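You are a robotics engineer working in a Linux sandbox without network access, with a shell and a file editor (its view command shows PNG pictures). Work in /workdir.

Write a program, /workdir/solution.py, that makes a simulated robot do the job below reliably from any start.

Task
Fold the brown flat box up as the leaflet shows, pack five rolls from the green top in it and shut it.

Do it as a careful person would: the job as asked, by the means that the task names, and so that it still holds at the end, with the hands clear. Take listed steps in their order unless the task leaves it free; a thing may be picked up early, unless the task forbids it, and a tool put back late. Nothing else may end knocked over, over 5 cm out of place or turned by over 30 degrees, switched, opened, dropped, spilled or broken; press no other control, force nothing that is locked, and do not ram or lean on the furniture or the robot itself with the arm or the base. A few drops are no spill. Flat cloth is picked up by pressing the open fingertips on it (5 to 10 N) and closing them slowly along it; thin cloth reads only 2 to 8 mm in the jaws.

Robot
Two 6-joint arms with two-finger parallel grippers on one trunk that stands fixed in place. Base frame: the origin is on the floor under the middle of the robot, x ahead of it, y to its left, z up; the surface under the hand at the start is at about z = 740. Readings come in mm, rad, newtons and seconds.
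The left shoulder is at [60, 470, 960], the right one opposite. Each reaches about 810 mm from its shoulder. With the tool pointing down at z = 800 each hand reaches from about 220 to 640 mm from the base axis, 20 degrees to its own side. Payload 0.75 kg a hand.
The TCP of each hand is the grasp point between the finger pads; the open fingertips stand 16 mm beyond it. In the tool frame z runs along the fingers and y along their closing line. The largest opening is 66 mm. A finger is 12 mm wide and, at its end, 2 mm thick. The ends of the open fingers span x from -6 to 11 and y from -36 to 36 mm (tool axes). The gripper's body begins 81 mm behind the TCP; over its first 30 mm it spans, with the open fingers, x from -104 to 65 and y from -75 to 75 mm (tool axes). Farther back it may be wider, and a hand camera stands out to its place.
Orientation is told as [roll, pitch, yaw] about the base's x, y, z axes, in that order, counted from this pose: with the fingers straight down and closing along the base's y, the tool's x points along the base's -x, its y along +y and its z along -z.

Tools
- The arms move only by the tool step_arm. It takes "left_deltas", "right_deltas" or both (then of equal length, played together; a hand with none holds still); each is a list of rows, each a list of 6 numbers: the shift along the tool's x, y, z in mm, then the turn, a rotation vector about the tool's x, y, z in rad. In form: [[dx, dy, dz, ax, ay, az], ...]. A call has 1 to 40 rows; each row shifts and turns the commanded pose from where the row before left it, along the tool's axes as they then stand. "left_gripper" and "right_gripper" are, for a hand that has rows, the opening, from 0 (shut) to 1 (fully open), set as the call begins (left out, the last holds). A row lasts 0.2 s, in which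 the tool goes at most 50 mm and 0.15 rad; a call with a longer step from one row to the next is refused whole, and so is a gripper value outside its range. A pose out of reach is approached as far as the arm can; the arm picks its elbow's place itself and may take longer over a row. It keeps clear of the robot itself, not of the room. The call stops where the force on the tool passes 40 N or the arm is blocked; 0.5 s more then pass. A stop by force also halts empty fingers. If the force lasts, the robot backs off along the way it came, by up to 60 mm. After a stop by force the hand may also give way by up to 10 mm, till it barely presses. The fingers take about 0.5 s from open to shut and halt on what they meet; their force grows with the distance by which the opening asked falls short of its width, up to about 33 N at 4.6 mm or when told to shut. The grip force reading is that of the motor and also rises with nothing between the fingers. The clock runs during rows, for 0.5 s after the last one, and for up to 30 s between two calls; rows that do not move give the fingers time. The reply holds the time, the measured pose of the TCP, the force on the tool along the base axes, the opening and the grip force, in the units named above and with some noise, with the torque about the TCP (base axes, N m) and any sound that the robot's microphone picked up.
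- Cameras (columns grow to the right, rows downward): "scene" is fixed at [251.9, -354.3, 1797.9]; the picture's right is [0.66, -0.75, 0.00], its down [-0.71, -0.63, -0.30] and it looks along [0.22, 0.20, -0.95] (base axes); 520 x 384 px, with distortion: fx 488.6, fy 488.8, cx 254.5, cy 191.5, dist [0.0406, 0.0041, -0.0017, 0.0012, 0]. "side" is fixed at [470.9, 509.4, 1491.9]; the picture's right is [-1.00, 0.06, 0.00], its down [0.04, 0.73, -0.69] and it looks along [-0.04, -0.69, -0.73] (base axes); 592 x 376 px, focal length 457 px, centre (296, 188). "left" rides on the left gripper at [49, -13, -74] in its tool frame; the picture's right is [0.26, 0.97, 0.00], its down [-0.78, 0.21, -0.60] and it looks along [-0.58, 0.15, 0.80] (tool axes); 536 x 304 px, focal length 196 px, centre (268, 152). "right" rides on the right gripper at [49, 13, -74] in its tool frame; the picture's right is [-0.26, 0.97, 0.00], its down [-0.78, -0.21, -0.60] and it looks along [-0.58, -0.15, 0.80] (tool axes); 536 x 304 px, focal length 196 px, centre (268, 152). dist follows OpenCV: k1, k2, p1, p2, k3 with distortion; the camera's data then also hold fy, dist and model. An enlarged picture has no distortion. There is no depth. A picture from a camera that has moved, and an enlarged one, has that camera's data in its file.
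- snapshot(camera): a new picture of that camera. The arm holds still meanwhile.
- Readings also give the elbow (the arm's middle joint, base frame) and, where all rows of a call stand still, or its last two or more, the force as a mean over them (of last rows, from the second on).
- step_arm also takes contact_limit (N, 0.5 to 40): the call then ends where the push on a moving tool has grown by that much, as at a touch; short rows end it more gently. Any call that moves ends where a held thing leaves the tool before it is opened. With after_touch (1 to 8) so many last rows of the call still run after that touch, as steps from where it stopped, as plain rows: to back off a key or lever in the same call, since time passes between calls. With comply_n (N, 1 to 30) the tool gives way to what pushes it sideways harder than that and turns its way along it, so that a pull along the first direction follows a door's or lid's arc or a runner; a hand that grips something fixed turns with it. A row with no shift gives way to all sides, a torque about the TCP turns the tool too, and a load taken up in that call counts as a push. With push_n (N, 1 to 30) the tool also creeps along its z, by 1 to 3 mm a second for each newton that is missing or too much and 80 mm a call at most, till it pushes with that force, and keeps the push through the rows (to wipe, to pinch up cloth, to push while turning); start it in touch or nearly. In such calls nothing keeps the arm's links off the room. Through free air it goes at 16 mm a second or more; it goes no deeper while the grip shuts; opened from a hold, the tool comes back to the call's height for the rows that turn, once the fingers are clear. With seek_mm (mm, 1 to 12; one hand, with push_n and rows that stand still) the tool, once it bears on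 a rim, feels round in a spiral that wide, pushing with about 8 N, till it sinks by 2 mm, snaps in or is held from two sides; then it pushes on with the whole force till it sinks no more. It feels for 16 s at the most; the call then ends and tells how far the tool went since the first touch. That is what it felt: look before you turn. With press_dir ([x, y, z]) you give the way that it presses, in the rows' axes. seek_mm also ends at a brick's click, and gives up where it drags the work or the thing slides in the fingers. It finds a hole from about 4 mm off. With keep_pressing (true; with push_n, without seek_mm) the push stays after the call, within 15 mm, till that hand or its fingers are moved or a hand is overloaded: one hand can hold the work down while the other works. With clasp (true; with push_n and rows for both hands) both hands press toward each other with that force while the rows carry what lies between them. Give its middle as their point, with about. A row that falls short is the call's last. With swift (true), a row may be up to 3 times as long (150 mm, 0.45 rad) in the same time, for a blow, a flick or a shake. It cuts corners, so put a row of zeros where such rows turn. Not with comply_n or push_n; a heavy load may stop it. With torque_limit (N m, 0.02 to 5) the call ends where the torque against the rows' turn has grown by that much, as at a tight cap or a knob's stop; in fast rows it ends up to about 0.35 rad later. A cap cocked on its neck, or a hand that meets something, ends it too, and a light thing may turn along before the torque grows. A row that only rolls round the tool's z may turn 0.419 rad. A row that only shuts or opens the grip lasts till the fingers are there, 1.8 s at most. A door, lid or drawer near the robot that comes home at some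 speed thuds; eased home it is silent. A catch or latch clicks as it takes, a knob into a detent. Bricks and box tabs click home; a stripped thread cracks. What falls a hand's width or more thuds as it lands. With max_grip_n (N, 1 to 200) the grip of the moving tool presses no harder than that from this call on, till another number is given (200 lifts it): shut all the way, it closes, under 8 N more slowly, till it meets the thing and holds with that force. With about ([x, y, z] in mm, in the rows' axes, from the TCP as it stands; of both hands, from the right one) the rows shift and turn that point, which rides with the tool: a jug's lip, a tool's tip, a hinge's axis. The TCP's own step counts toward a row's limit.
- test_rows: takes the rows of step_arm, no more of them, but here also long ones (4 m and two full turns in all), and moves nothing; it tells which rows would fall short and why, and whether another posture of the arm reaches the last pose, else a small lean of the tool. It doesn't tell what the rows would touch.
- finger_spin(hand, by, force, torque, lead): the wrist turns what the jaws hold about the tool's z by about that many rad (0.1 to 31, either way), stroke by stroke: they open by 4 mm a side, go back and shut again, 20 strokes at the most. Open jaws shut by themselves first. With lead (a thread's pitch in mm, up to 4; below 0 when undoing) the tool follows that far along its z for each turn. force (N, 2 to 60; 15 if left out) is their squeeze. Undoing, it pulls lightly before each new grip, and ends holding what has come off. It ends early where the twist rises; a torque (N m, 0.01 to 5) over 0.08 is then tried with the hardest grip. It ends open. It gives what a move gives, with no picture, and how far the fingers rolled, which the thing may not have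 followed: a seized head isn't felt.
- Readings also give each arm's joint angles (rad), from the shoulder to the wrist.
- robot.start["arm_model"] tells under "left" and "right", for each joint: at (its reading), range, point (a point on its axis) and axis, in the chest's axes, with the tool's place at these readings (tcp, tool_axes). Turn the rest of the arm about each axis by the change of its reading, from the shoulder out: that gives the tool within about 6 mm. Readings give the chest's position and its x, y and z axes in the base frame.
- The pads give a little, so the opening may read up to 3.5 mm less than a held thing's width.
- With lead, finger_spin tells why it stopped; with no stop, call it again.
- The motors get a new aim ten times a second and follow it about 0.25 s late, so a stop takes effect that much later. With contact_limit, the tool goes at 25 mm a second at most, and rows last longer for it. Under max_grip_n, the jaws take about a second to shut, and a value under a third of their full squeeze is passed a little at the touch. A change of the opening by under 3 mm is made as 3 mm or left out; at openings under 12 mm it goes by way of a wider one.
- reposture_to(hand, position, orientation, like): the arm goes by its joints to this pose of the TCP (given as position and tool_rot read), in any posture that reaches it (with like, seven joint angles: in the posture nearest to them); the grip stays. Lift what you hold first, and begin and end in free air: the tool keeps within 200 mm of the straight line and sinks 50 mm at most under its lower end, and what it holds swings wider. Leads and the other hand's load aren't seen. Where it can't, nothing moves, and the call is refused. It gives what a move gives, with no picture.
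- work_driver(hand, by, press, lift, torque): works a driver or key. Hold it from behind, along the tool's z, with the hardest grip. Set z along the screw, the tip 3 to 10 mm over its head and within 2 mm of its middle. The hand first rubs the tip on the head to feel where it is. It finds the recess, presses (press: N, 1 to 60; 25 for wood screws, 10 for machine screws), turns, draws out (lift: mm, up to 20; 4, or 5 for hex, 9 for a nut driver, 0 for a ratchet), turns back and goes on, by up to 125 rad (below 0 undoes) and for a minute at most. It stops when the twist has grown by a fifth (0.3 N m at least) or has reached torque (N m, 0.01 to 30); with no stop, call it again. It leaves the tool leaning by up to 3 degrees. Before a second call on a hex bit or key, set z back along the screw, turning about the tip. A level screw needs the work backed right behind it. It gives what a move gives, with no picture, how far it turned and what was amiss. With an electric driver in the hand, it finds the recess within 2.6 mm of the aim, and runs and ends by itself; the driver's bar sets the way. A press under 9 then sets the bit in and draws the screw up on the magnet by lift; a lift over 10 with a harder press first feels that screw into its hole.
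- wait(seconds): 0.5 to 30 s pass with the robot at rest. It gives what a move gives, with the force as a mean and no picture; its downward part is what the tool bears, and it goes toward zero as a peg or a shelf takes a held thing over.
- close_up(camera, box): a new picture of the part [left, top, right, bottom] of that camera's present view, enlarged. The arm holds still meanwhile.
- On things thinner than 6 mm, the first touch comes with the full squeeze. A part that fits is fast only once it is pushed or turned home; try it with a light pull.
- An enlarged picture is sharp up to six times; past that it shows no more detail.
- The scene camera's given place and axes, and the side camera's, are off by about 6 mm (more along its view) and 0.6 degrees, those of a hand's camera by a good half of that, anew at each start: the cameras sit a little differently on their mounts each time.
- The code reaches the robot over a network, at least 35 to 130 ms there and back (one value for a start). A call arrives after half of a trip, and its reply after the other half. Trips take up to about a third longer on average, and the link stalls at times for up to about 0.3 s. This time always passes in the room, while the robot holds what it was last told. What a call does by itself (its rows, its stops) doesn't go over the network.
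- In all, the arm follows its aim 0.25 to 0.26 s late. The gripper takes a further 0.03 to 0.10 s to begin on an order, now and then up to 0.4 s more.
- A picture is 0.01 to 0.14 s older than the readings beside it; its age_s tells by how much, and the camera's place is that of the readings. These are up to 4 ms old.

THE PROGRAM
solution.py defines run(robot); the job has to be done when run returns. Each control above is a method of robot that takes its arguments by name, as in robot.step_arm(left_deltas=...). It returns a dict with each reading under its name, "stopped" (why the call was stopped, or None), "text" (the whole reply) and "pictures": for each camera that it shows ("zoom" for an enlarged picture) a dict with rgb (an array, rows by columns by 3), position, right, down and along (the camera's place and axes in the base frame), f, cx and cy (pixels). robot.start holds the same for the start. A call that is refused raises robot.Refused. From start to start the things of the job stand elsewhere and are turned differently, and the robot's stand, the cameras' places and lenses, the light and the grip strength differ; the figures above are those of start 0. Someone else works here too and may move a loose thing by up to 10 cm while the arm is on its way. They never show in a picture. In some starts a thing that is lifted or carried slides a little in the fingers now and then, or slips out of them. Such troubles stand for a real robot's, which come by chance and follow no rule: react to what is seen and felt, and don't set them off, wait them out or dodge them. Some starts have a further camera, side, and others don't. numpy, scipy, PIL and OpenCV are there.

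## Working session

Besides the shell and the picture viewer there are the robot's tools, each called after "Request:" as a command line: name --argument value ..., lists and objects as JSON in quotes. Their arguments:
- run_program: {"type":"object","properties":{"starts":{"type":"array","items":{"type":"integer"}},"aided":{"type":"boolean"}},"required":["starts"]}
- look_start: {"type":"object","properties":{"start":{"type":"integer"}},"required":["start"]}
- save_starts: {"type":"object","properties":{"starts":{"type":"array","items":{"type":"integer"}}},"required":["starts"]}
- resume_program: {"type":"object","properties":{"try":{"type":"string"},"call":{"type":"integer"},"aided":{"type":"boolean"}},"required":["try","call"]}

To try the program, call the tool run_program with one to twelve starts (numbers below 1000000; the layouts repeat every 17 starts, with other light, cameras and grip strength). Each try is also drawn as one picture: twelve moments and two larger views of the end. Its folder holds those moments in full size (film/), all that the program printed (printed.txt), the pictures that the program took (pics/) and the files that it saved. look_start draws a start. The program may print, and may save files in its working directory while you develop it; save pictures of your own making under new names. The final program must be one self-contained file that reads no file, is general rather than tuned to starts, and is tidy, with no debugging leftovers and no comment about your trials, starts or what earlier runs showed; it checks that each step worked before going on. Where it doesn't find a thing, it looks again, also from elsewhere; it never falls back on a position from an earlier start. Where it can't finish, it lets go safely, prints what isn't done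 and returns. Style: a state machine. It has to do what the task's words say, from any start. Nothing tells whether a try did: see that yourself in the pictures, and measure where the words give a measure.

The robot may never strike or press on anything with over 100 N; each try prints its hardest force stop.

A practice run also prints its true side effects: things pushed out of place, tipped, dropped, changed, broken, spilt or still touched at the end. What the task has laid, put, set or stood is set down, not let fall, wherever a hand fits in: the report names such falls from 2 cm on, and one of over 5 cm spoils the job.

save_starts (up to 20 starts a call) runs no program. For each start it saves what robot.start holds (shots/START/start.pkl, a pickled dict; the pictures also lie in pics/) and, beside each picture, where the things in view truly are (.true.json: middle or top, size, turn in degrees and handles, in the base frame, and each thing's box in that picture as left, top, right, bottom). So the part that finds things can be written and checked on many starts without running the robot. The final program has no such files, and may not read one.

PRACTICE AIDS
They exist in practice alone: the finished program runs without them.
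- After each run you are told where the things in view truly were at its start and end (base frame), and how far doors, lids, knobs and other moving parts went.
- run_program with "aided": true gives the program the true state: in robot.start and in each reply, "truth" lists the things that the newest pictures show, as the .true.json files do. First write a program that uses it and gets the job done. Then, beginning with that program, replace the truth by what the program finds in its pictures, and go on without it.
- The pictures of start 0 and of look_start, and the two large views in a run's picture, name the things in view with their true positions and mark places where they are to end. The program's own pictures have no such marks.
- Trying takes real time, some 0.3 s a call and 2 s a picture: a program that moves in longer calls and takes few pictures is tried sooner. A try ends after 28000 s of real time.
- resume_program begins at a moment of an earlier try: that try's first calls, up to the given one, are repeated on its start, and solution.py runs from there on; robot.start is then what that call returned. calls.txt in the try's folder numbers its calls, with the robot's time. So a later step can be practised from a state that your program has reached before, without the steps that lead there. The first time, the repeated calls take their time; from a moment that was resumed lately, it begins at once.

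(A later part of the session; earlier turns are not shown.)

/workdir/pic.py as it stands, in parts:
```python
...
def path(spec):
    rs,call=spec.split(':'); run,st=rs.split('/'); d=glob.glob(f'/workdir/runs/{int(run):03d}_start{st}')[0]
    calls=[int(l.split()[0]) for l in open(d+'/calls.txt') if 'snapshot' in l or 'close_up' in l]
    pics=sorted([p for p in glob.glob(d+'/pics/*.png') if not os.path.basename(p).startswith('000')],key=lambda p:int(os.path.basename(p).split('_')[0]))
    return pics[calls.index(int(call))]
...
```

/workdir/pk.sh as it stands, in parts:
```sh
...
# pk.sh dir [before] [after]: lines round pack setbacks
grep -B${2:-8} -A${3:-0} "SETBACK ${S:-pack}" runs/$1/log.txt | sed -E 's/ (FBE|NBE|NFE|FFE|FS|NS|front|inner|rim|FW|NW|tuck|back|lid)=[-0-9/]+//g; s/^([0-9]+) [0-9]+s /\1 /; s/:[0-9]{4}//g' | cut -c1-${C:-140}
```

```bash
cd /workdir; grep -E "^[0-9]+ [0-9]+s" runs/127_start232/log.txt | awk '{m=""; for(i=1;i<=NF;i++) if($i ~ /^(FBE|NBE)=/) m=m" "$i; if(m!="" && m!=p){print $1,$3,m; p=m}}' | sed -E 's/:[0-9]+//' | tr '\n' ';' | cut -c1-1800; echo; sed -n 473,535p runs/127_start232/log.txt | sed -E 's/ (FS|NS|NFE|FFE|FW|NW|tuck)=[-0-9/]+//g; s/^([0-9]+) [0-9]+s /\1 /; s/:[0-9]{4}//g' | cut -c1-165
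```

```text
184 fold  NBE=-1;185 fold  NBE=-15;186 fold  NBE=-16;221 fold  FBE=2;222 fold  FBE=1;285 fold  FBE=-10;286 fold  FBE=-12;287 fold  FBE=-1;365 sweep_ear  NBE=20;366 sweep_ear  NBE=48;367 sweep_ear  NBE=78;368 sweep_ear  NBE=106;369 sweep_ear  NBE=136;370 sweep_ear  NBE=165;371 sweep_ear  NBE=168;372 sweep_ear  NBE=89;375 sweep_ear  FBE=-1;381 sweep_ear  FBE=20;382 sweep_ear  FBE=49;383 sweep_ear  FBE=81;384 sweep_ear  FBE=110;385 sweep_ear  FBE=139;386 sweep_ear  FBE=166;387 sweep_ear  FBE=172;388 sweep_ear  FBE=90;391 unpin  FBE=90 NBE=89;439 hold_side  NBE=89;442 hold_side  FBE=90 NBE=88;444 roll_lip_over  NBE=88;455 hold_side  FBE=90;462 lead  FBE=89 NBE=88;485 look_at_front  FBE=89;487 park  FBE=70 NBE=87;500 look_at_front  NBE=87;514 look_at_front  FBE=70 NBE=87;516 front_wall  FBE=70;519 hold_front  FBE=70 NBE=87;521 hold_front  FBE=70;522 let_front_go  FBE=70 NBE=87;523 let_front_go  FBE=70;526 park  FBE=70 NBE=87;536 measure_flap  NBE=87;538 measure_flap  FBE=70 NBE=87;557 measure_flap  NBE=87;559 measure_flap  FBE=70 NBE=87;577 fold  FBE=71 NBE=87;580 measure_flap  NBE=87;582 measure_flap  FBE=71 NBE=87;606 measure_flap  NBE=87;608 measure_flap  FBE=71 NBE=87;628 measure_flap  NBE=87;630 measure_flap  FBE=71 NBE=87;632 measure_flap  FBE=71;636 fold_flap  FBE=71 NBE=87;640 land  FBE=71;644 fold  FBE=71 NBE=87;652 measure_flap  FBE=71;656 fold_flap  FBE=71 NBE=87;674 fold  FBE=71;678 measure_flap  FBE=71 NBE=87;703 measure_flap  FBE=71;705 measure_flap  FBE=71 NBE=87;727 measure_flap  FBE=71;729 measure_flap  FBE=71 NBE=87;783 to_rolls  NBE=87;790 hold_front  FBE=71 NBE=87;803 look_at_lid  NBE=87;847 hold_front  FBE=72 NBE=87;856 look_at_lid  NBE=87;862 hold_front  FBE=72 NBE=87;871 look_at_lid  NBE=87;875 hold_front  FBE=72 NBE=87;876 hold_front  NBE=87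;877 hold_

=== MARK lock.472 real 422
473 press_tabs_home R8 tip 90,69,113 miss 2,2,13 w66 g0 F-14,-11,-0 | FBE=89 front=90 inner=109 NBE=88 rim=71 box 385 -89 -3 UP 744 1 
474 SEE right press_tabs_home FAIL clash 0.43 0.1s box 398 -88 -2.2 err [13.4  0.8  0.8] 
474 SEE right press_tabs_home ok clash 0.02 0.1s box 382 -90 -2.5 err [-3.2 -1.   0.5] rim=65/71
475 press_tabs_home R7 tip 92,81,73 miss 4,1,9 w0 g22 F3,2,4 | FBE=89 front=90 inner=109 NBE=88 rim=71 box 385 -89 -3 UP 744 1 
476 press_tabs_home R1 tip 88,80,65 miss 0,0,1 w0 g23 F2,2,4 | FBE=89 front=90 inner=109 NBE=88 rim=71 box 385 -89 -3 UP 744 1 
477 press_tabs_home R8 tip 88,80,59 miss -0,-0,2 w0 g22 F-6,-4,10 | FBE=89 front=90 inner=108 NBE=88 rim=72 box 383 -89 -3 UP 745 2 
478 press_tabs_home R7 tip 88,79,58 miss -0,-1,3 w0 g22 F-7,-1,21 | FBE=89 front=90 inner=108 NBE=88 rim=73 box 383 -89 -3 UP 745 2 
479 work_walls L4 tip -47,81,12 miss -6,-1,-8 w9 g29 F-4,13,13 | FBE=89 front=90 inner=101 NBE=88 rim=79 box 383 -89 -3 
480 work_walls L4 tip -47,82,11 miss -6,-1,-8 w13 g32 F-5,18,11 | FBE=89 front=90 inner=99 NBE=88 rim=82 box 383 -90 -3 [heard: click, click]
481 press_tabs_home R7 tip 89,53,124 miss 4,-1,12 w0 g22 F14,13,-4 | FBE=89 front=90 inner=99 NBE=88 rim=82 box 382 -91 -3 
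482 press_tabs_home R2 tip 91,22,122 miss 3,1,6 w0 g22 F15,11,-3 | FBE=89 front=90 inner=99 NBE=88 rim=82 box 382 -91 -3 
483 let_front_go L2 tip -47,82,14 miss -6,-1,-5 w33 g0 F-7,15,11 | FBE=89 front=90 inner=99 NBE=88 rim=82 box 381 -100 -4 
484 let_front_go L4 tip -50,81,73 miss -9,-3,-11 w34 g0 F1,0,-7 | FBE=89 front=90 inner=98 NBE=88 rim=82 box 378 -101 -4 UP 789 9 
485 look_at_front L8 tip -52,120,120 miss -7,-3,-5 w66 g0 F10,-15,-2 | back=-2 FBE=89 front=90 inner=98 rim=82 box 376 -80 -4 UP 848 22 
486 SEE left look_at_front FAIL clash 0.58 0.6s box 382 -90 -2.5 err [  5.8 -10.    1.5] front=90/90 rim=65/82 inner=110/98
486 SEE left look_at_front FAIL clash 0.58 0.7s box 382 -90 -2.5 err [  5.8 -10.    1.5] front=90/90 rim=65/82 inner=110/98
!!! SETBACK lock the box does not look as expected observe <- look_from <- look_at_front <- lock
487 park L16 tip -107,513,242 miss -0,-3,-2 w66 g0 F8,-2,2 | FBE=70 front=90 inner=97 NBE=87 rim=82 box 361 -10 1 
488 park R22 tip -59,-511,248 miss 3,2,4 w66 g0 F-8,4,-4 | front=90 rim=82 box 361 -10 1 
489 SEE scene locate ok clash 0.00 0.2s box 356 -11 0.7 err [-5.1 -0.5 -0.3] rim=64/82
490 SEE scene recover ok clash 0.01 1.2s box 356 -10 0.7 err [-5.  -0.4 -0.3] front=90/90 rim=74/82
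=== MARK front_wall.490 real 447
491 bring R20 tip -101,-2,83 miss 3,-2,2 w40 g0 F-3,-8,2 | FBE=70 front=90 inner=97 NBE=87 rim=82 box 361 -10 1 
492 SEE right bring ok clash 0.01 0.1s box 356 -11 0.7 err [-5.3 -0.9 -0.3] rim=74/82 FBE=88/70
493 bring R4 tip -103,1,40 miss 2,1,4 w40 g0 F2,2,4 | FBE=70 front=90 inner=97 NBE=87 rim=82 box 361 -10 1 
494 bring R1 tip -106,1,36 miss -1,1,0 w40 g0 F1,3,4 | FBE=70 front=90 inner=97 NBE=87 rim=82 box 361 -10 1 
495 bring R1 tip -106,1,35 miss -1,1,-1 w2 g31 F4,6,7 | FBE=70 front=90 inner=97 NBE=87 rim=82 box 361 -9 1 
496 bring R7 tip -68,-73,36 miss -1,0,0 w2 g32 F3,6,-1 | FBE=70 front=90 inner=97 NBE=87 rim=82 box 400 -84 0 
497 bring R1 tip -106,-0,36 miss -1,-0,0 w40 g0 F0,2,-2 | FBE=70 front=90 inner=97 NBE=87 rim=82 box 400 -85 0 
498 bring R3 tip -100,2,113 miss 5,2,7 w40 g0 F-1,0,-6 | FBE=70 front=90 inner=97 NBE=87 rim=82 box 400 -85 0 
499 SEE right bring ok clash 0.01 0.3s box 396 -86 0.1 err [-4.3 -0.5  0.1] rim=74/82 FBE=88/70
500 look_at_front L14 tip -52,120,113 miss -7,-4,-11 w66 g0 F-8,12,-0 | front=90 inner=97 NBE=87 rim=82 box 400 -85 0 
501 SEE left look_at_front ok clash 0.01 1.4s box 395 -79 -0.0 err [-4.7  5.9 -0. ] front=89/90 rim=81/82 inner=98/97
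502 front_wall R32 tip -95,-3,117 miss -183,57,7 w40 g0 F4,7,-3 | front=90 inner=97 NBE=87 rim=82 box 400 -85 0 [right hand out of reach, approached as far as the ar
!!! SETBACK front_wall right hand out of reach, approached as far as the arm can send:910 <- move:929 <- travel:959 <- front_wall
504 let_go L2 tip -52,112,113 miss -0,-0,0 w66 g0 F-8,10,0 | front=90 inner=97 NBE=87 rim=82 box 400 -85 0 
505 let_go L5 tip -57,123,154 miss -6,5,-34 w66 g0 F6,-8,-23 | front=90 inner=97 NBE=87 rim=82 box 400 -85 0 
   stop; stopped in row 4 (left hand): the force on the tool passed its limit at 40 N (the readings are from after the stop); the commanded pose is now the measured 
506 park L14 tip -64,149,154 miss 34,-360,-90 w66 g0 F-8,13,-6 | front=90 inner=97 NBE=87 rim=82 box 400 -85 0 [stopped: stopped in row 4 (left hand): the force on t
   stop; stopped in row 6 (left hand): the force on the tool passed its limit at 40 N (the readings are from after the stop); the commanded pose is now the measured 
508 park L16 tip -67,168,184 miss 31,-341,-60 w66 g0 F-9,11,-2 | front=90 inner=97 NBE=87 rim=82 box 400 -85 0 [stopped: stopped in row 6 (left hand): the force on t
510 park L15 tip -97,501,246 miss 1,-8,2 w66 g0 F9,-2,3 | front=90 inner=97 NBE=87 rim=82 box 400 -85 0 
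511 park R18 tip -97,-519,240 miss 0,2,-4 w66 g0 F-8,5,-4 | box 400 -85 0 
512 SEE scene locate ok clash 0.00 0.2s box 396 -85 0.2 err [-4.2 -0.3  0.2] 
513 SEE scene recover ok clash 0.01 0.8s box 396 -85 0.1 err [-3.8 -0.1  0.1] 
=== MARK front_wall.513 real 464
514 look_at_front L14 tip -50,118,121 miss -5,-6,-4 w66 g0 F-8,13,0 | FBE=70 front=90 inner=97 NBE=87 rim=82 box 400 -85 0 
515 SEE left look_at_front ok clash 0.01 0.6s box 396 -79 -0.0 err [-3.7  6.  -0. ] front=90/90 rim=81/82 inner=98/97 FBE=87/70
516 front_wall R19 tip 87,-59,110 miss -1,1,0 w66 g0 F-13,-7,0 | FBE=70 front=90 inner=97 rim=82 box 400 -85 0 
517 hold_front L8 tip -59,74,78 miss -2,-4,2 w36 g0 F2,-2,4 | FBE=70 front=90 inner=97 rim=82 box 400 -85 0 
518 SEE left hold_front ok clash 0.01 0.2s box 403 -80 0.4 err [2.9 5.3 0.4] rim=76/82 FBE=87/70
519 hold_front L5 tip -56,74,17 miss 1,-4,1 w36 g0 F-5,10,4 | FBE=70 front=90 inner=97 NBE=87 rim=82 box 400 -85 0 
520 hold_front L1 tip -54,72,21 miss 3,-6,5 w36 g0 F5,-11,-7 | FBE=70 front=90 inner=97 NBE=87 rim=82 box 400 -85 0 
521 hold_front L2 tip -55,72,21 miss 2,-6,6 w8 g32 F6,-14,-2 | FBE=70 front=90 inner=98 rim=82 box 400 -87 0 
=== MARK lock.521 real 470
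522 let_front_go L2 tip -54,72,22 miss 3,-6,6 w34 g0 F8,-15,-5 | FBE=70 front=90 inner=97 NBE=87 rim=82 box 400 -87 0 
523 let_front_go L3 tip -56,74,86 miss 1,-4,5 w34 g0 F-0,0,-6 | FBE=70 front=90 inner=97 rim=82 box 400 -87 0 
524 look_at_front L8 tip -43,119,131 miss 2,-5,7 w66 g0 F9,-12,-3 | FBE=70 front=90 inner=97 rim=82 box 400 -87 0 
525 SEE left look_at_front ok clash 0.01 0.8s box 397 -82 0.0 err [-3.3  5.4  0. ] front=90/90 rim=81/82 inner=98/97 FBE=87/70
=== MARK lid_flaps.525 real 473
526 park L15 tip -103,508,240 miss -4,-3,-4 w66 g0 F9,-3,1 | FBE=70 front=90 inner=97 NBE=87 rim=82 box 400 -87 0 
527 bring R32 tip -109,0,82 miss -1,0,1 w40 g0 F2,1,5 | FBE=70 front=90 inner=97 NBE=87 rim=82 box 400 -87 0 
```

```bash
cd /workdir; python3 - <<'E'
import cv2,pic,numpy as np
im=cv2.imread(pic.path('127/232:486')); im=cv2.resize(np.clip(im*1.6,0,255).astype(np.uint8),None,fx=2,fy=2,interpolation=cv2.INTER_CUBIC); cv2.imwrite('tmp/m.png',im)
E
for r in runs/123_* runs/127_* runs/117_*; do grep -A2 -m1 "let_front_go" $r/log.txt | sed -E 's/ (FS|NS|NFE|FFE|FW|NW|tuck|FBE|NBE|front|inner|rim)=[-0-9/]+//g; s/^([0-9]+) [0-9]+s / /; s/:[0-9]{4}//g' | head -2 | tr '\n' ' ' | sed -E 's/let_front_go//g' | cut -c1-170; echo; done
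```

```text
  L2 tip -48,84,8 miss -5,4,-11 w34 g0 F-5,11,2 | box 382 -81 -2    L3 tip -48,80,78 miss -5,0,-7 w34 g0 F-0,4,-7 | box 382 -81 -2  

  L2 tip -44,83,17 miss -2,-1,-3 w34 g0 F2,-3,3 | box 382 -85 -1    L3 tip -44,83,80 miss -2,-0,-4 w34 g0 F-0,2,-7 | box 382 -85 -1  

  L2 tip -46,80,11 miss -6,-0,-9 w34 g0 F-0,0,3 | box 384 -80 -1    L3 tip -46,81,78 miss -6,1,-7 w34 g0 F-1,3,-6 | box 384 -80 -1  

  L2 tip -47,82,9 miss -5,2,-11 w34 g0 F-3,8,3 | box 380 -87 -2    L3 tip -48,78,78 miss -6,-1,-7 w34 g0 F-1,4,-6 | box 380 -87 -2  

  L2 tip -46,82,10 miss -4,1,-10 w34 g0 F-2,8,3 | box 380 -84 -3    L4 tip -43,82,78 miss -2,1,-7 w34 g0 F-0,1,-6 | box 380 -84 -3  


  L2 tip -48,84,9 miss -6,4,-11 w34 g0 F-5,11,2 | box 382 -80 -2    L4 tip -48,81,77 miss -6,1,-8 w34 g0 F-1,2,-7 | box 382 -80 -2  

  L2 tip -46,85,7 miss -7,3,-12 w34 g0 F-2,4,2 | box 377 -78 -1    L3 tip -47,81,77 miss -7,-1,-7 w34 g0 F0,1,-7 | box 377 -78 -1  

  L2 tip -48,80,14 miss -2,1,-6 w34 g0 F-4,10,5 | box 386 -96 -2    L4 tip -48,80,78 miss -3,0,-6 w34 g0 F-1,2,-7 | box 385 -96 -2  

  L2 tip -48,78,12 miss -4,0,-7 w34 g0 F-3,10,3 | box 378 -79 -2    L4 tip -48,77,79 miss -5,-1,-5 w34 g0 F-1,4,-7 | box 378 -79 -2  

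  L2 tip -48,83,9 miss -4,3,-10 w34 g0 F-2,8,2 | box 384 -76 -2    L4 tip -46,81,79 miss -2,-0,-5 w34 g0 F-0,0,-5 | box 384 -76 -2  

  L2 tip -47,82,14 miss -6,-1,-5 w33 g0 F-7,15,11 | box 381 -100 -4    L4 tip -50,81,73 miss -9,-3,-11 w34 g0 F1,0,-7 | box 378 -101 -4 UP 789 9  

  L2 tip -45,80,7 miss -4,1,-12 w34 g0 F-2,7,2 | box 368 -81 -3    L4 tip -46,78,78 miss -5,-2,-6 w34 g0 F-1,1,-6 | box 368 -81 -3  

  L2 tip -50,84,8 miss -7,2,-11 w34 g0 F-6,12,1 | box 381 -82 -4    L3 tip -48,82,77 miss -5,1,-8 w34 g0 F-1,1,-7 | box 381 -82 -4  

  L2 tip -45,82,8 miss -5,0,-12 w34 g0 F3,-6,1 | box 378 -76 -1    L3 tip -48,81,80 miss -8,-0,-5 w34 g0 F-0,2,-6 | box 378 -76 -1  

  L2 tip -46,81,10 miss -5,0,-9 w34 g0 F-2,5,3 | box 376 -79 -1    L4 tip -47,79,79 miss -6,-2,-6 w34 g0 F-0,3,-6 | box 376 -79 -1  

  L2 tip -46,82,10 miss -3,2,-10 w34 g0 F2,-6,2 | box 377 -83 -2    L4 tip -45,81,80 miss -2,1,-4 w34 g0 F0,0,-6 | box 377 -83 -2  

  L2 tip -44,82,8 miss -3,0,-11 w34 g0 F2,-1,3 | box 378 -81 -2    L4 tip -46,78,78 miss -5,-3,-6 w34 g0 F0,1,-6 | box 378 -81 -2  

  L2 tip -47,81,7 miss -5,2,-13 w34 g0 F-1,4,2 | box 376 -87 -4    L4 tip -47,78,77 miss -5,-2,-7 w34 g0 F-1,4,-7 | box 376 -87 -4  

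  L2 tip -43,82,13 miss -2,2,-6 w34 g0 F-3,10,2 | box 383 -78 -1    L4 tip -45,79,81 miss -4,-1,-3 w34 g0 F-1,4,-7 | box 383 -78 -1  

  L2 tip -47,77,12 miss -5,1,-7 w34 g0 F6,-15,-6 | box 374 -83 -3    L3 tip -46,79,75 miss -4,3,-10 w34 g0 F-1,-0,-6 | box 374 -83 -3  

  L2 tip -44,85,13 miss -1,3,-6 w34 g0 F-5,13,2 | box 387 -83 -3    L3 tip -45,83,79 miss -2,1,-5 w34 g0 F0,0,-6 | box 387 -83 -3  

  L2 tip -49,83,7 miss -6,3,-12 w34 g0 F-4,8,2 | box 372 -83 -3    L4 tip -47,79,82 miss -4,-0,-3 w34 g0 F-0,-0,-6 | box 372 -83 -3  

  L2 tip -48,82,8 miss -6,2,-11 w34 g0 F-4,11,2 | box 383 -79 0    L3 tip -49,80,76 miss -6,0,-9 w34 g0 F-0,3,-7 | box 383 -79 0  

  L2 tip -41,83,10 miss -5,0,-10 w34 g0 F-3,9,4 | box 376 -74 -1    L4 tip -42,83,76 miss -6,0,-8 w34 g0 F-0,2,-7 | box 376 -74 -1  

  L2 tip -49,82,9 miss -7,4,-11 w34 g0 F-7,17,3 | box 385 -83 -3    L3 tip -50,81,76 miss -8,2,-8 w34 g0 F-1,3,-6 | box 385 -83 -3  

  L2 tip -49,82,10 miss -6,0,-9 w34 g0 F-4,12,3 | box 385 -85 -2    L4 tip -49,79,79 miss -6,-3,-6 w34 g0 F-1,0,-6 | box 385 -85 -2  

  L2 tip -44,86,9 miss -5,2,-11 w34 g0 F-2,7,4 | box 378 -77 -1    L4 tip -47,83,76 miss -8,-1,-8 w34 g0 F-1,2,-6 | box 378 -77 -1  
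```

View /workdir/tmp/m.png

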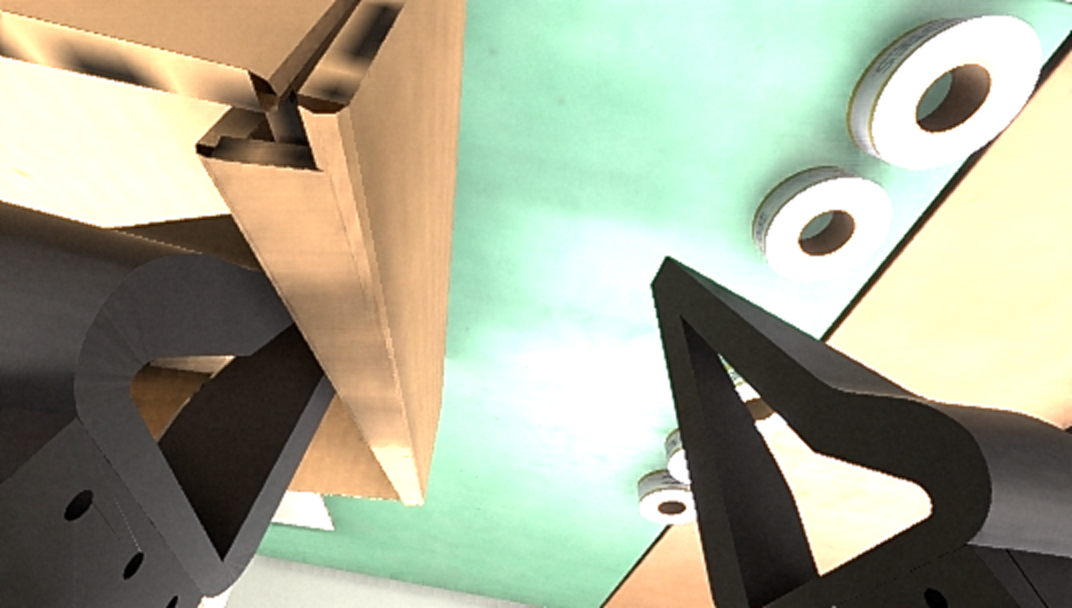

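```bash
cd /workdir; wc -l src/*.py; cat src/6_job.py | sed -n 1,430p
```

```text
   274 src/1_geometry.py
   373 src/2_vision.py
   119 src/3_world.py
   237 src/4_rig.py
   221 src/5_moves.py
   843 src/6_job.py
   118 src/dev.py
     8 src/x1.py
  2193 total
# ------------------------------------------------------------------------------------------------------------- job

PARKED = {"left": frame(DOWN, (300, 430, 1000)), "right": frame(DOWN, (300, -600, 1000))}
SIDES_PLACE = on_table(420, -255)
FOLDING_PLACE = on_table(395, -85)
ROLL_AREA = (210, -240), (750, 390)
ROLL_SEATS = ((48, -43), (-48, -43), (48, 37), (-48, 37), (0, -3))
EARS = {end: [f"{side} {end} ear" for side in ("near", "far")] for end in ("back", "front")}
EAR_SWEEP = 168
LOCKING_HOLD = -57
OVER_ROLLS, OVER_WALLS = 27, 62
LID_FLAPS = {"near wing": (93, 165), "far wing": (93, 165), "tuck": (55, 125)}
LOCKED = {**front_folds(90, 180), "near side": 89, "far side": 89, "near front ear": 90, "far front ear": 90}
OPEN_FRONTS = [front_folds(front, lip) for front in range(0, 67, 6) for lip in range(0, 73, 8)]
OPEN_FRONTS += [{"front": front, "rim": rim, "inner": inner}
                for front in range(30, 67, 6) for rim in (20, 36, 50) for inner in (44, 56, 68)]
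FRONT_OPTIONS = OPEN_FRONTS + [front_folds(90, 180)]
LOCK_OPTIONS = [{**LOCKED, **option, "near side": 76, "far side": 76} for option in OPEN_FRONTS] + [LOCKED]
LIP_OPTIONS = [{"rim": rim, "inner": inner} for rim in range(30, 81, 10) for inner in range(10, 81, 10)]
LID_GUESSES = [{"back": back, "lid": lid} for back, lid in ((0, 0), (24, 0), (45, 15), (52, 47), (88, 90))]
LID_OPTIONS = [{"back": back, "lid": lid} for back in range(0, 91, 6) for lid in range(0, 97, 6)]


def options_for(name):
    return [{name: fold} for fold in range(0, 101, 3)]


class Job:
    """The state machine. Each state does one step, checks it and gives the next state."""

    def __init__(self, robot):
        self.robot, self.world = robot, World()
        self.left, self.right = (Hand(name, robot, self.world) for name in ("left", "right"))
        self.left.other, self.right.other = self.right, self.left
        self.scene = View("scene", robot.start["pictures"]["scene"])
        self.rolls, self.green, self.packed = [], None, []
        self.pinning, self.packing_place = None, None

    # ---- looking

    def park(self, *hands):
        for hand in hands or (self.left, self.right):
            if apart(hand.goal, PARKED[hand.name])[0] > 20:
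                hand.travel(PARKED[hand.name], OPEN, above=230)

    def scene_view(self, points=None):
        """A picture from the scene camera, enlarged to the part that holds the points if there are any."""
        if points is None:
            picture = self.robot.snapshot(camera="scene")["pictures"]["scene"]
        else:
            self.scene.pose = self.world.camera(self.scene)
            at = self.scene.project(points)
            part = np.clip([*at.min(0), *at.max(0)], 0, [*self.scene.size] * 2)
            picture = self.robot.close_up(camera="scene", box=[int(v) for v in part])["pictures"]["zoom"]
        view = View("scene", picture)
        view.pose = self.world.camera(view)
        return view

    def box_view(self):
        return self.scene_view(apply(self.world.box(), level_grid((-190, -360), (191, 221), 20, 40).reshape(-1, 3)))

    def locate(self, yaws, guesses=({},)):
        """Finds the box anywhere in the scene camera's picture, with the best of some guesses at its folds."""
        self.park()
        view = self.scene_view()
        near = self.world.x[:2] if self.world.x[:2].any() else vec(450, -200)
        found = [(*find_box(view, {**self.world.folds(), **guess}, near, yaws), guess) for guess in guesses]
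        place, quality, guess = max(found, key=lambda entry: entry[1])
        if quality < 0.3:
            raise Setback("the box is not in the picture")
        for index, (value, sigma) in enumerate(zip(place, (20, 20, 0.06))):
            self.world.reset(index, value, sigma)
        self.world.expect(guess, 8)
        self.world.see(view)

    def observe(self, hand, options=(), slack=4.0, earlier=()):
        """Looks at the box with a hand's camera; it may have slid by about `slack` since the last look."""
        self.world.loosen(slack, slack / 4)
        view = hand.look()
        if not (self.world.see(view, options, 12, earlier) or self.world.see(view, options, 40, earlier)):
            raise Setback("the box does not look as expected")
        return view

    def look_from(self, hand, pose, options=(), slack=4.0, above=110, earlier=()):
        pose = within_reach(hand.name, pose)
        if pose is None:
            raise Setback("the box is out of reach")
        hand.travel(pose, OPEN, above)
        return self.observe(hand, options, slack, earlier)

    def calibrate(self, hand, centre, views):
        """Looks at the box in several postures, which tells how far off the arm's joints read."""
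        for offset, toward, tilt, spin in views:
            tip = apply(self.world.box(), centre) + offset
            back = unit((SHOULDER[hand.name] - tip) * (1, 1, 0))
            while spare_reach(hand.name, pointing(tip, toward, tilt, spin)) < 20:
                tip = tip + 10 * back
            self.look_from(hand, pointing(tip, toward, tilt, spin), slack=0.3)

    def list_rolls(self):
        """Finds the rolls on the green top and maps where the top is free."""
        self.park()
        grid = level_grid(*ROLL_AREA, 5, TABLE_Z)
        views = [self.scene_view(grid[::10, ::10].reshape(-1, 3))]
        self.left.travel(pointing(vec(500, 230, TABLE_Z + 220)), OPEN)
        views.append(self.left.look())
        self.rolls, green = [], np.zeros(grid.shape[:2], bool)
        for view in views:
            if len(self.rolls) + len(self.packed) < ROLLS:
                self.rolls += [roll for roll in find_rolls(view, *ROLL_AREA) if not self.in_box(roll)
                               and all(np.linalg.norm(roll - other) > 45 for other in self.rolls)]
            card, seen = view.from_above(view.card, grid)
            green |= (card < -0.3) & seen
        for roll in self.rolls:
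            green |= np.linalg.norm(grid[..., :2] - roll, axis=2) < ROLL_RADIUS + 14
        green = cv2.morphologyEx(green.astype(np.uint8), cv2.MORPH_CLOSE, np.ones((3, 3), np.uint8))
        margin = 5 * cv2.distanceTransform(green, cv2.DIST_L2, 5)
        self.green = [grid[margin > least][:, :2] for least in (ROLL_RADIUS + 10, ROLL_RADIUS - 2)]

    def rolls_in_box(self):
        view = self.look_from(self.left, self.world.box() @ pointing(vec(-40, 85, 125), -70, 5))
        middle = self.world.x[:2]
        return [roll for roll in find_rolls(view, middle - 110, middle + 110, TABLE_Z + CARD, 1.0)
                if self.in_box(roll)]

    def box_is_at(self, place, mm, degrees):
        return np.less(apart(self.world.box(), place), (mm, degrees)).all()

    def in_box(self, point):
        return is_in(self.world.box(), point)

    # ---- holding and shifting the box

    def pin(self, hand):
        """Holds the base down with a hand's open fingertips, leaning away from the other hand."""
        if self.pinning is hand:
            return
        self.unpin()
        end = -1 if hand is self.right else 1

        def pose(height):
            return self.world.box() @ pointing(vec(0, 68 * end, height + 2.3), -90 * end, 28, 180)

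        hand.other.travel(self.world.box() @ pointing(vec(0, -200 * end, 110), 90 * end, 20))
        hand.travel(pose(90), 46, settle=1, tolerance=3)
        hand.move([pose(10)], step=25, settle=1)
        self.pinning = hand
        hand.send(hand.plan([pose(2)], 4, 0.1) + hand.plan([pose(1)], 0.3, 0.1, 22))

    def unpin(self):
        hand, self.pinning = self.pinning, None
        if hand:
            start = hand.goal
            hand.send(hand.plan([up(5) @ start], 2, 0.1) + hand.plan([up(95) @ start], 30, 0.1))

    def drag_blank(self):
        """Shifts and turns the flat blank, with the fingertips pressed on it, until its near side lies handy."""
        hand = self.right
        for _ in range(4):
            turned = on_table(*self.world.x[:2], np.clip(self.world.x[2], -0.15, 0.5))
            least_x = apply(turned, np.vstack(list(CORNERS.values())))[:, 0].min()
            by = max(266 - apply(turned, vec(-160, 0, 0))[0], min(200 - least_x, 0))
            askew = apart(turned, self.world.box())[1] > 9
            if -30 < by < 10 and not askew:
                return

            def pose(height, k=0.0):
                held = pointing(vec(0, -230 if askew else -40, height))
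                return between(self.world.box(), shift(by, 0, 0) @ turned, k) @ held

            self.look_from(hand, pose(70))
            hand.move([pose(10)], step=20)
            hand.send(hand.plan([pose(2)], 4, 0.1) + hand.plan([pose(1)], 0.5, 0.1, 10)
                      + hand.plan([pose(1, k) for k in (0.3, 0.6, 1)], 12, 0.05, 10)
                      + hand.plan([pose(5, 1)], 2, 0.1) + hand.plan([pose(70, 1)], 30, 0.1))
            self.locate(self.world.x[2] + np.radians(np.arange(-60, 61, 4)))

    def bring(self, goal, mm=14, degrees=4):
        """Slides the box by its near side wall until it stands at the goal."""
        hand = self.right
        for _ in range(3):
            if self.box_is_at(goal, mm, degrees):
                return
            self.unpin()
            self.park(self.left)
            across, fold = Across(hand, "near side"), max(self.world.fold("near side"), 84)

            def pose(width, lift=0.0):
                return up(lift) @ across.middle(36 * xz(fold) - HALF * EZ, fold - 90, width)

            hand.travel(pose(40, 45), 40)
            self.observe(hand)
            hand.move([pose(40)], step=15, settle=1)
            hand.push([pose(2)], 0)
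            start = self.world.box()
            path = [between(start, goal, k) @ inverse(start) @ pose(2, 1.5) for k in np.linspace(0, 1, 6)]
            hand.push(path + [up(-1.5) @ path[-1]], step=20, twist=0.06)
            self.world.moved_to(goal)
            hand.set_width(40, rows=1)
            hand.move([pose(40, 70)])
            self.observe(hand, slack=8)
        raise Setback("the box does not come to its place")

    def hold_front(self, along, lean, height=14):
        """Takes the locked front wall in the left hand's jaws."""
        hand = self.left
        across = Across(hand, "front", along, lean)
        hand.travel(across.middle(vec(-3.5, 0, 75), 0, 36), 36)
        self.observe(hand)
        hand.move([across.middle(vec(-3.5, 0, height), 0, 36)], step=15, settle=1)
        hand.set_width(0)
        if not 5 < hand.width < 14:
            raise Setback("the front wall is not in the jaws")

    def let_front_go(self):
        self.left.push([self.left.goal] * 2, 34, FULL_GRIP)
        self.left.move([up(65) @ self.left.goal])

    # ---- folding

    def measure_flap(self, across, name):
        """Gives a flap's fold, seen from high up outside its crease and from inside."""
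        views = []
        for out, height, back, slack in ((50, 190, 50, 12), (-55, 110, 60, 0.5)):
            pose = across.middle(vec(out, 0, height), 0, OPEN) @ shift(back, 0, 0)
            views.append(self.look_from(across.hand, pose, options_for(name), slack, earlier=views))
        return self.world.fold(name)

    def fold_flap(self, name, enough, last):
        """Folds a flap over with the right hand, pass by pass, until it stays up by itself."""
        hand, reached, outer = self.right, 0.0, 0.0
        for _ in range(10):
            across = Across(hand, name, FLAP_ALONG[name])
            if self.measure_flap(across, name) >= enough - (6 if reached > last - 5 else 0):
                return
            work = FlapPass(across, name, outer)
            hand.move([work.over(70), work.over()], work.width)
            self.observe(hand, slack=0.5)
            work = FlapPass(across, name, outer)
            work.land()
            reached = work.fold(last)
            outer = np.clip(outer + (-0.25 if work.slid else 0.4), -0.5, 1.2)
            self.world.expect({name: max(rest_after(reached), work.start)}, 10)
            self.world.expect({part: max(self.world.fold(part), 0) for part in carried_by([name]) - {name}}, 1.5)
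        raise Setback(f"the {name} does not stay up")

    def sweep_ear(self, hand, name):
        """Turns an ear in, far past its place. The finger pushes low, so that the side wall doesn't give instead."""
        def pose(fold):
            return ear_pose(hand, name, fold)

        astride = ear_pose(hand, name, 0, OPEN, 32)
        hand.travel(up(65) @ astride, OPEN)
        self.observe(hand, slack=1)
        hand.move([up(10) @ ear_pose(hand, name, 0, OPEN, 32)], step=20, settle=1, tolerance=2)
        hand.push([ear_pose(hand, name, 0, gap=6)], 20, step=4, settle=1)
        for folds in np.split(np.linspace(0, EAR_SWEEP, 18), 6):
            hand.push([pose(fold) for fold in folds], step=6)
        hand.push([pose(EAR_SWEEP + 6)], step=8)
        hand.push([pose(fold) for fold in np.linspace(EAR_SWEEP, 75, 6)] + [up(75) @ pose(75)], step=15)
        self.world.expect({name: 85, PANELS[name][0]: 72}, 6)

    def turn_ears_in(self, hand, end):
        self.bring(FOLDING_PLACE, 20, 6)
        self.pin(hand.other)
        for name in EARS[end]:
            for _ in range(3):
                if self.world.fold(name) > 72:
                    break
                self.sweep_ear(hand, name)
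                self.look_from(hand, self.world.box() @ ear_view(name), options_for(name))
            else:
                raise Setback(f"the {name} does not stay in")

    def look_at_front(self):
        """Gives the folds of the front wall and of its lip, the rim with the inner wall."""
        across = Across(self.left, "front")
        self.look_from(self.left, across.outer(vec(75, 0, 120), -5) @ shift(45, 0, 0), FRONT_OPTIONS)
        return max(self.world.fold("front"), 0), max(self.world.fold("rim") + self.world.fold("inner"), 0)

    def lift_front(self, front, lip):
        """Goes under the raised lip and carries the front wall upright."""
        hand = self.left
        across = Across(hand, "front")

        def outer(point):
            return across.outer(point, -35)

        depth = min((lip_point(front, lip, 57.5)[2] - 2) / sin(50), 32)
        path = [lip_point(front + b, l, 57.5) - depth * xz(max(front + b + l, 50)) for b, l in ((0, lip), (0, 35), (5, 50))]
        hand.travel(outer(path[0] + vec(45, 0, 25)), OPEN)
        hand.move([outer(path[0] + vec(20, 0, 1)), outer(path[0] + vec(4, 0, 0))], step=10, settle=1)
        rise = ((10, 45, 20), (20, 42, 14), (35, 38, 14), (50, 36, 14), (65, 36, 14), (80, 36, 14), (94, 36, 14))
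        path += [lip_point(*stage) for stage in rise if stage[0] > front + 5]
        hand.push([outer(point) for point in path], step=5)
        back = lip_point(70, 30, 14), lip_point(50, 25, 14), lip_point(45, 22, 14, 25), lip_point(45, 22, 70, 45)
        hand.push([outer(point) for point in back], step=10)
        self.world.expect(front_folds(40, 24), 10)
        self.world.expect({name: self.world.fold(name) - 5 for name in ("near side", "far side")}, 6)

    def hold_side(self, name, press=0):
        """Takes a side wall in the right hand's jaws and holds it a little past upright."""
        hand, box = self.right, self.world.box()
        hand.travel(side_pose(box, name, 30, 90, 9, 45), 48, above=90)
        hand.move([side_pose(box, name, 30, 90, 9)], step=15, settle=1)
        hand.push([side_pose(box, name, 30, 90, 4)] + [side_pose(box, name, 30, 94)] * 2, 0)
        if press:
            hand.push([side_pose(box, name, 29.5, 94)], step=0.2, press=press)

    def let_side_go(self, name):
        hand, box = self.right, self.world.box()
        hand.push([side_pose(box, name, 30, 92)])
        hand.set_width(30, rows=1)
        hand.move([side_pose(box, name, 30, 90, 0, 50)])

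    def roll_lip_over(self):
        """Pushes the front wall up against the ears, turns its lip inward and sets the sides upright."""
        hand = self.left
        across, lip = Across(hand, "front", -35, -10), self.world.fold("rim") + self.world.fold("inner")

        def pose(point, roll, width):
            return across.inner(point + 3 * xz(roll), roll, width)

        def fold_to(stages, width):
            hand.push([pose(lip_point(b, l, 33), roll, width) for b, l, roll in stages], width,
                      step=4, settle=1, tolerance=2)

        hand.travel(pose(vec(140, 0, 45), -42, 4), 4, above=150)
        self.unpin()
        self.hold_side("near side", press=7)
        if lip < 60:
            hand.move([pose(vec(122, 0, 22), -42, 4)], step=15, settle=1)
            hand.push([pose(vec(90, 0, 24), -42, 4), pose(lip_point(30, lip, 33), -42, 4)], step=6)
            fold_to(((45, lip, -44), (65, max(lip, 25), -42), (85, max(lip, 30), -36)), 4)
            fold_to(((92, max(lip, 40), -32), (92, 60, -30)), 50)
            fold_to(((92, 82, -28),), 50)
        else:
            hand.move([across.outer(vec(140, 0, 40), -42), across.outer(vec(70, 0, 24), -42)], OPEN, step=15, settle=1)
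            hand.push([across.outer(vec(1, 0, 28), -42)], step=4, settle=1)
            hand.push([across.outer(vec(1, 0, 36), -28, 46)], 46, step=4)
        self.let_side_go("near side")
        self.hold_side("far side")
        self.let_side_go("far side")
        self.world.expect({**LOCKED, **front_folds(90, 82)}, 3)
        self.observe(self.right, LIP_OPTIONS)

    def push_lip_down(self):
        """Leads the inner wall down to the front wall; where its edge jams, the jaws are rolled to lift it."""
        hand = self.left
        across, press = Across(hand, "front", LOCKING_HOLD), 3.0

        def lead(fold, roll, r):
            point = lip_point(90, fold, r) + 3 * xz(roll) * np.clip((150 - fold) / 40, 0, 1)
            top = vec(HALF, 0, WALL) - point
            width = max(top[0] / cos(roll), top @ xz(roll - PAD_SLOPE))
            pose = across.inner(point, roll, width, np.interp(roll, (-20, 0), (-10, -22)))
            hand.push([pose], width if fold < 180 else 0, FULL_GRIP, step=4, twist=0.06, press=press,
                      at=-across.side * width / 2 * (fold < 150))
            return np.clip(press + 0.35 * (hand.pose[2, 3] - pose[2, 3]), -2, 9)

        def squeeze():
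            width = max(hand.width + 6, 16)
            hand.push([across.inner(vec(-3.5 - width / 2, 0, 18), 0, width, -22)], width, twist=0.06, settle=1,
                      tolerance=4)
            hand.set_width(0, rows=3)

        for stage in ((92, -25, 36), (112, -20, 37), (130, -14, 38), (145, -8, 39), (160, -3, 40), (180, 0, 40)):
            press = lead(*stage)
        squeeze()
        for _ in range(2):
            if hand.width > 13:
                for stage in ((154, 6, 50), (160, 14, 52), (180, 14, 52)):
                    press = lead(*stage)
                squeeze()
        if hand.width > 13:
            raise Setback("the inner wall does not come to the front wall")

    def press_tabs_home(self):
        """Presses on the ridge of the two front walls while the left hand works them, until the tabs click."""
        hand = self.right

        def pose(y, z):
            return self.world.box() @ pointing(vec(88, y + 0.6, z + 0.5), 90, 26, 202)

        def on_ridge():
            return hand.pose[2, 3] > pose(80, 51)[2, 3]

        self.world.expect(LOCKED, 0.5)
        self.world.expect({"rim": 70, "inner": 110}, 4)
        for y in (79, 82, 76):
            self.look_from(hand, pose(66, 100), slack=8)
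            hand.move([pose(y, 63)], 0, step=6, settle=3, tolerance=1.5)
            hand.send(hand.plan([pose(y, 57)], 1.5, 0.1) + hand.plan([pose(y, 56)], 0.3, 0.1, 6))
            for z, press in ((55, 15), (54.7, 19), (54.4, 22)):
                if on_ridge() and self.clicks < 2:
                    with contextlib.suppress(Setback):
                        hand.push([pose(y, z)], step=0.15, press=press)
                if on_ridge() and self.clicks < 2:
                    self.work_walls()
            hand.drop_plans()
            hand.move([hand.pose @ shift(0, 0, -back) for back in (2, 4, 60)], step=15)
            if self.clicks >= 2:
                break
        hand.move([pose(20, 115)])

    def work_walls(self):
        """Rolls the jaws that hold the two front walls, which drags the inner one down, and takes a new grip."""
        hand, held = self.left, self.left.goal
        for roll in (6, 12):
            hand.push([about(held[:3, 3], turn_deg(self.world.box()[:3, 0], roll)) @ held], twist=0.03, press=4)
            if self.clicks >= 2:
                return
        hand.push([hand.goal] * 2, 20)
        hand.push([held], twist=0.08)
        hand.set_width(0, rows=3)

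    @property
    def clicks(self):
        return self.left.clicks + self.right.clicks

    # ---- lid

    def swing_lid_up(self, across, low):
        """Goes under the open lid and carries it over the upright back wall."""
        hand = self.right
        hand.move([paddle(across, low, 0, width=20)], step=16)
        rise = [stage for stage in ((25, 4), (33, 7), (42, 9), (52, 11), (62, 12), (72, 12), (82, 12), (90, 13))
                if stage[0] > low + 5]
        hand.push([paddle(across, *stage, width=np.interp(stage[0], (25, 55), (20, OPEN))) for stage in rise], OPEN,
                  step=14)
```

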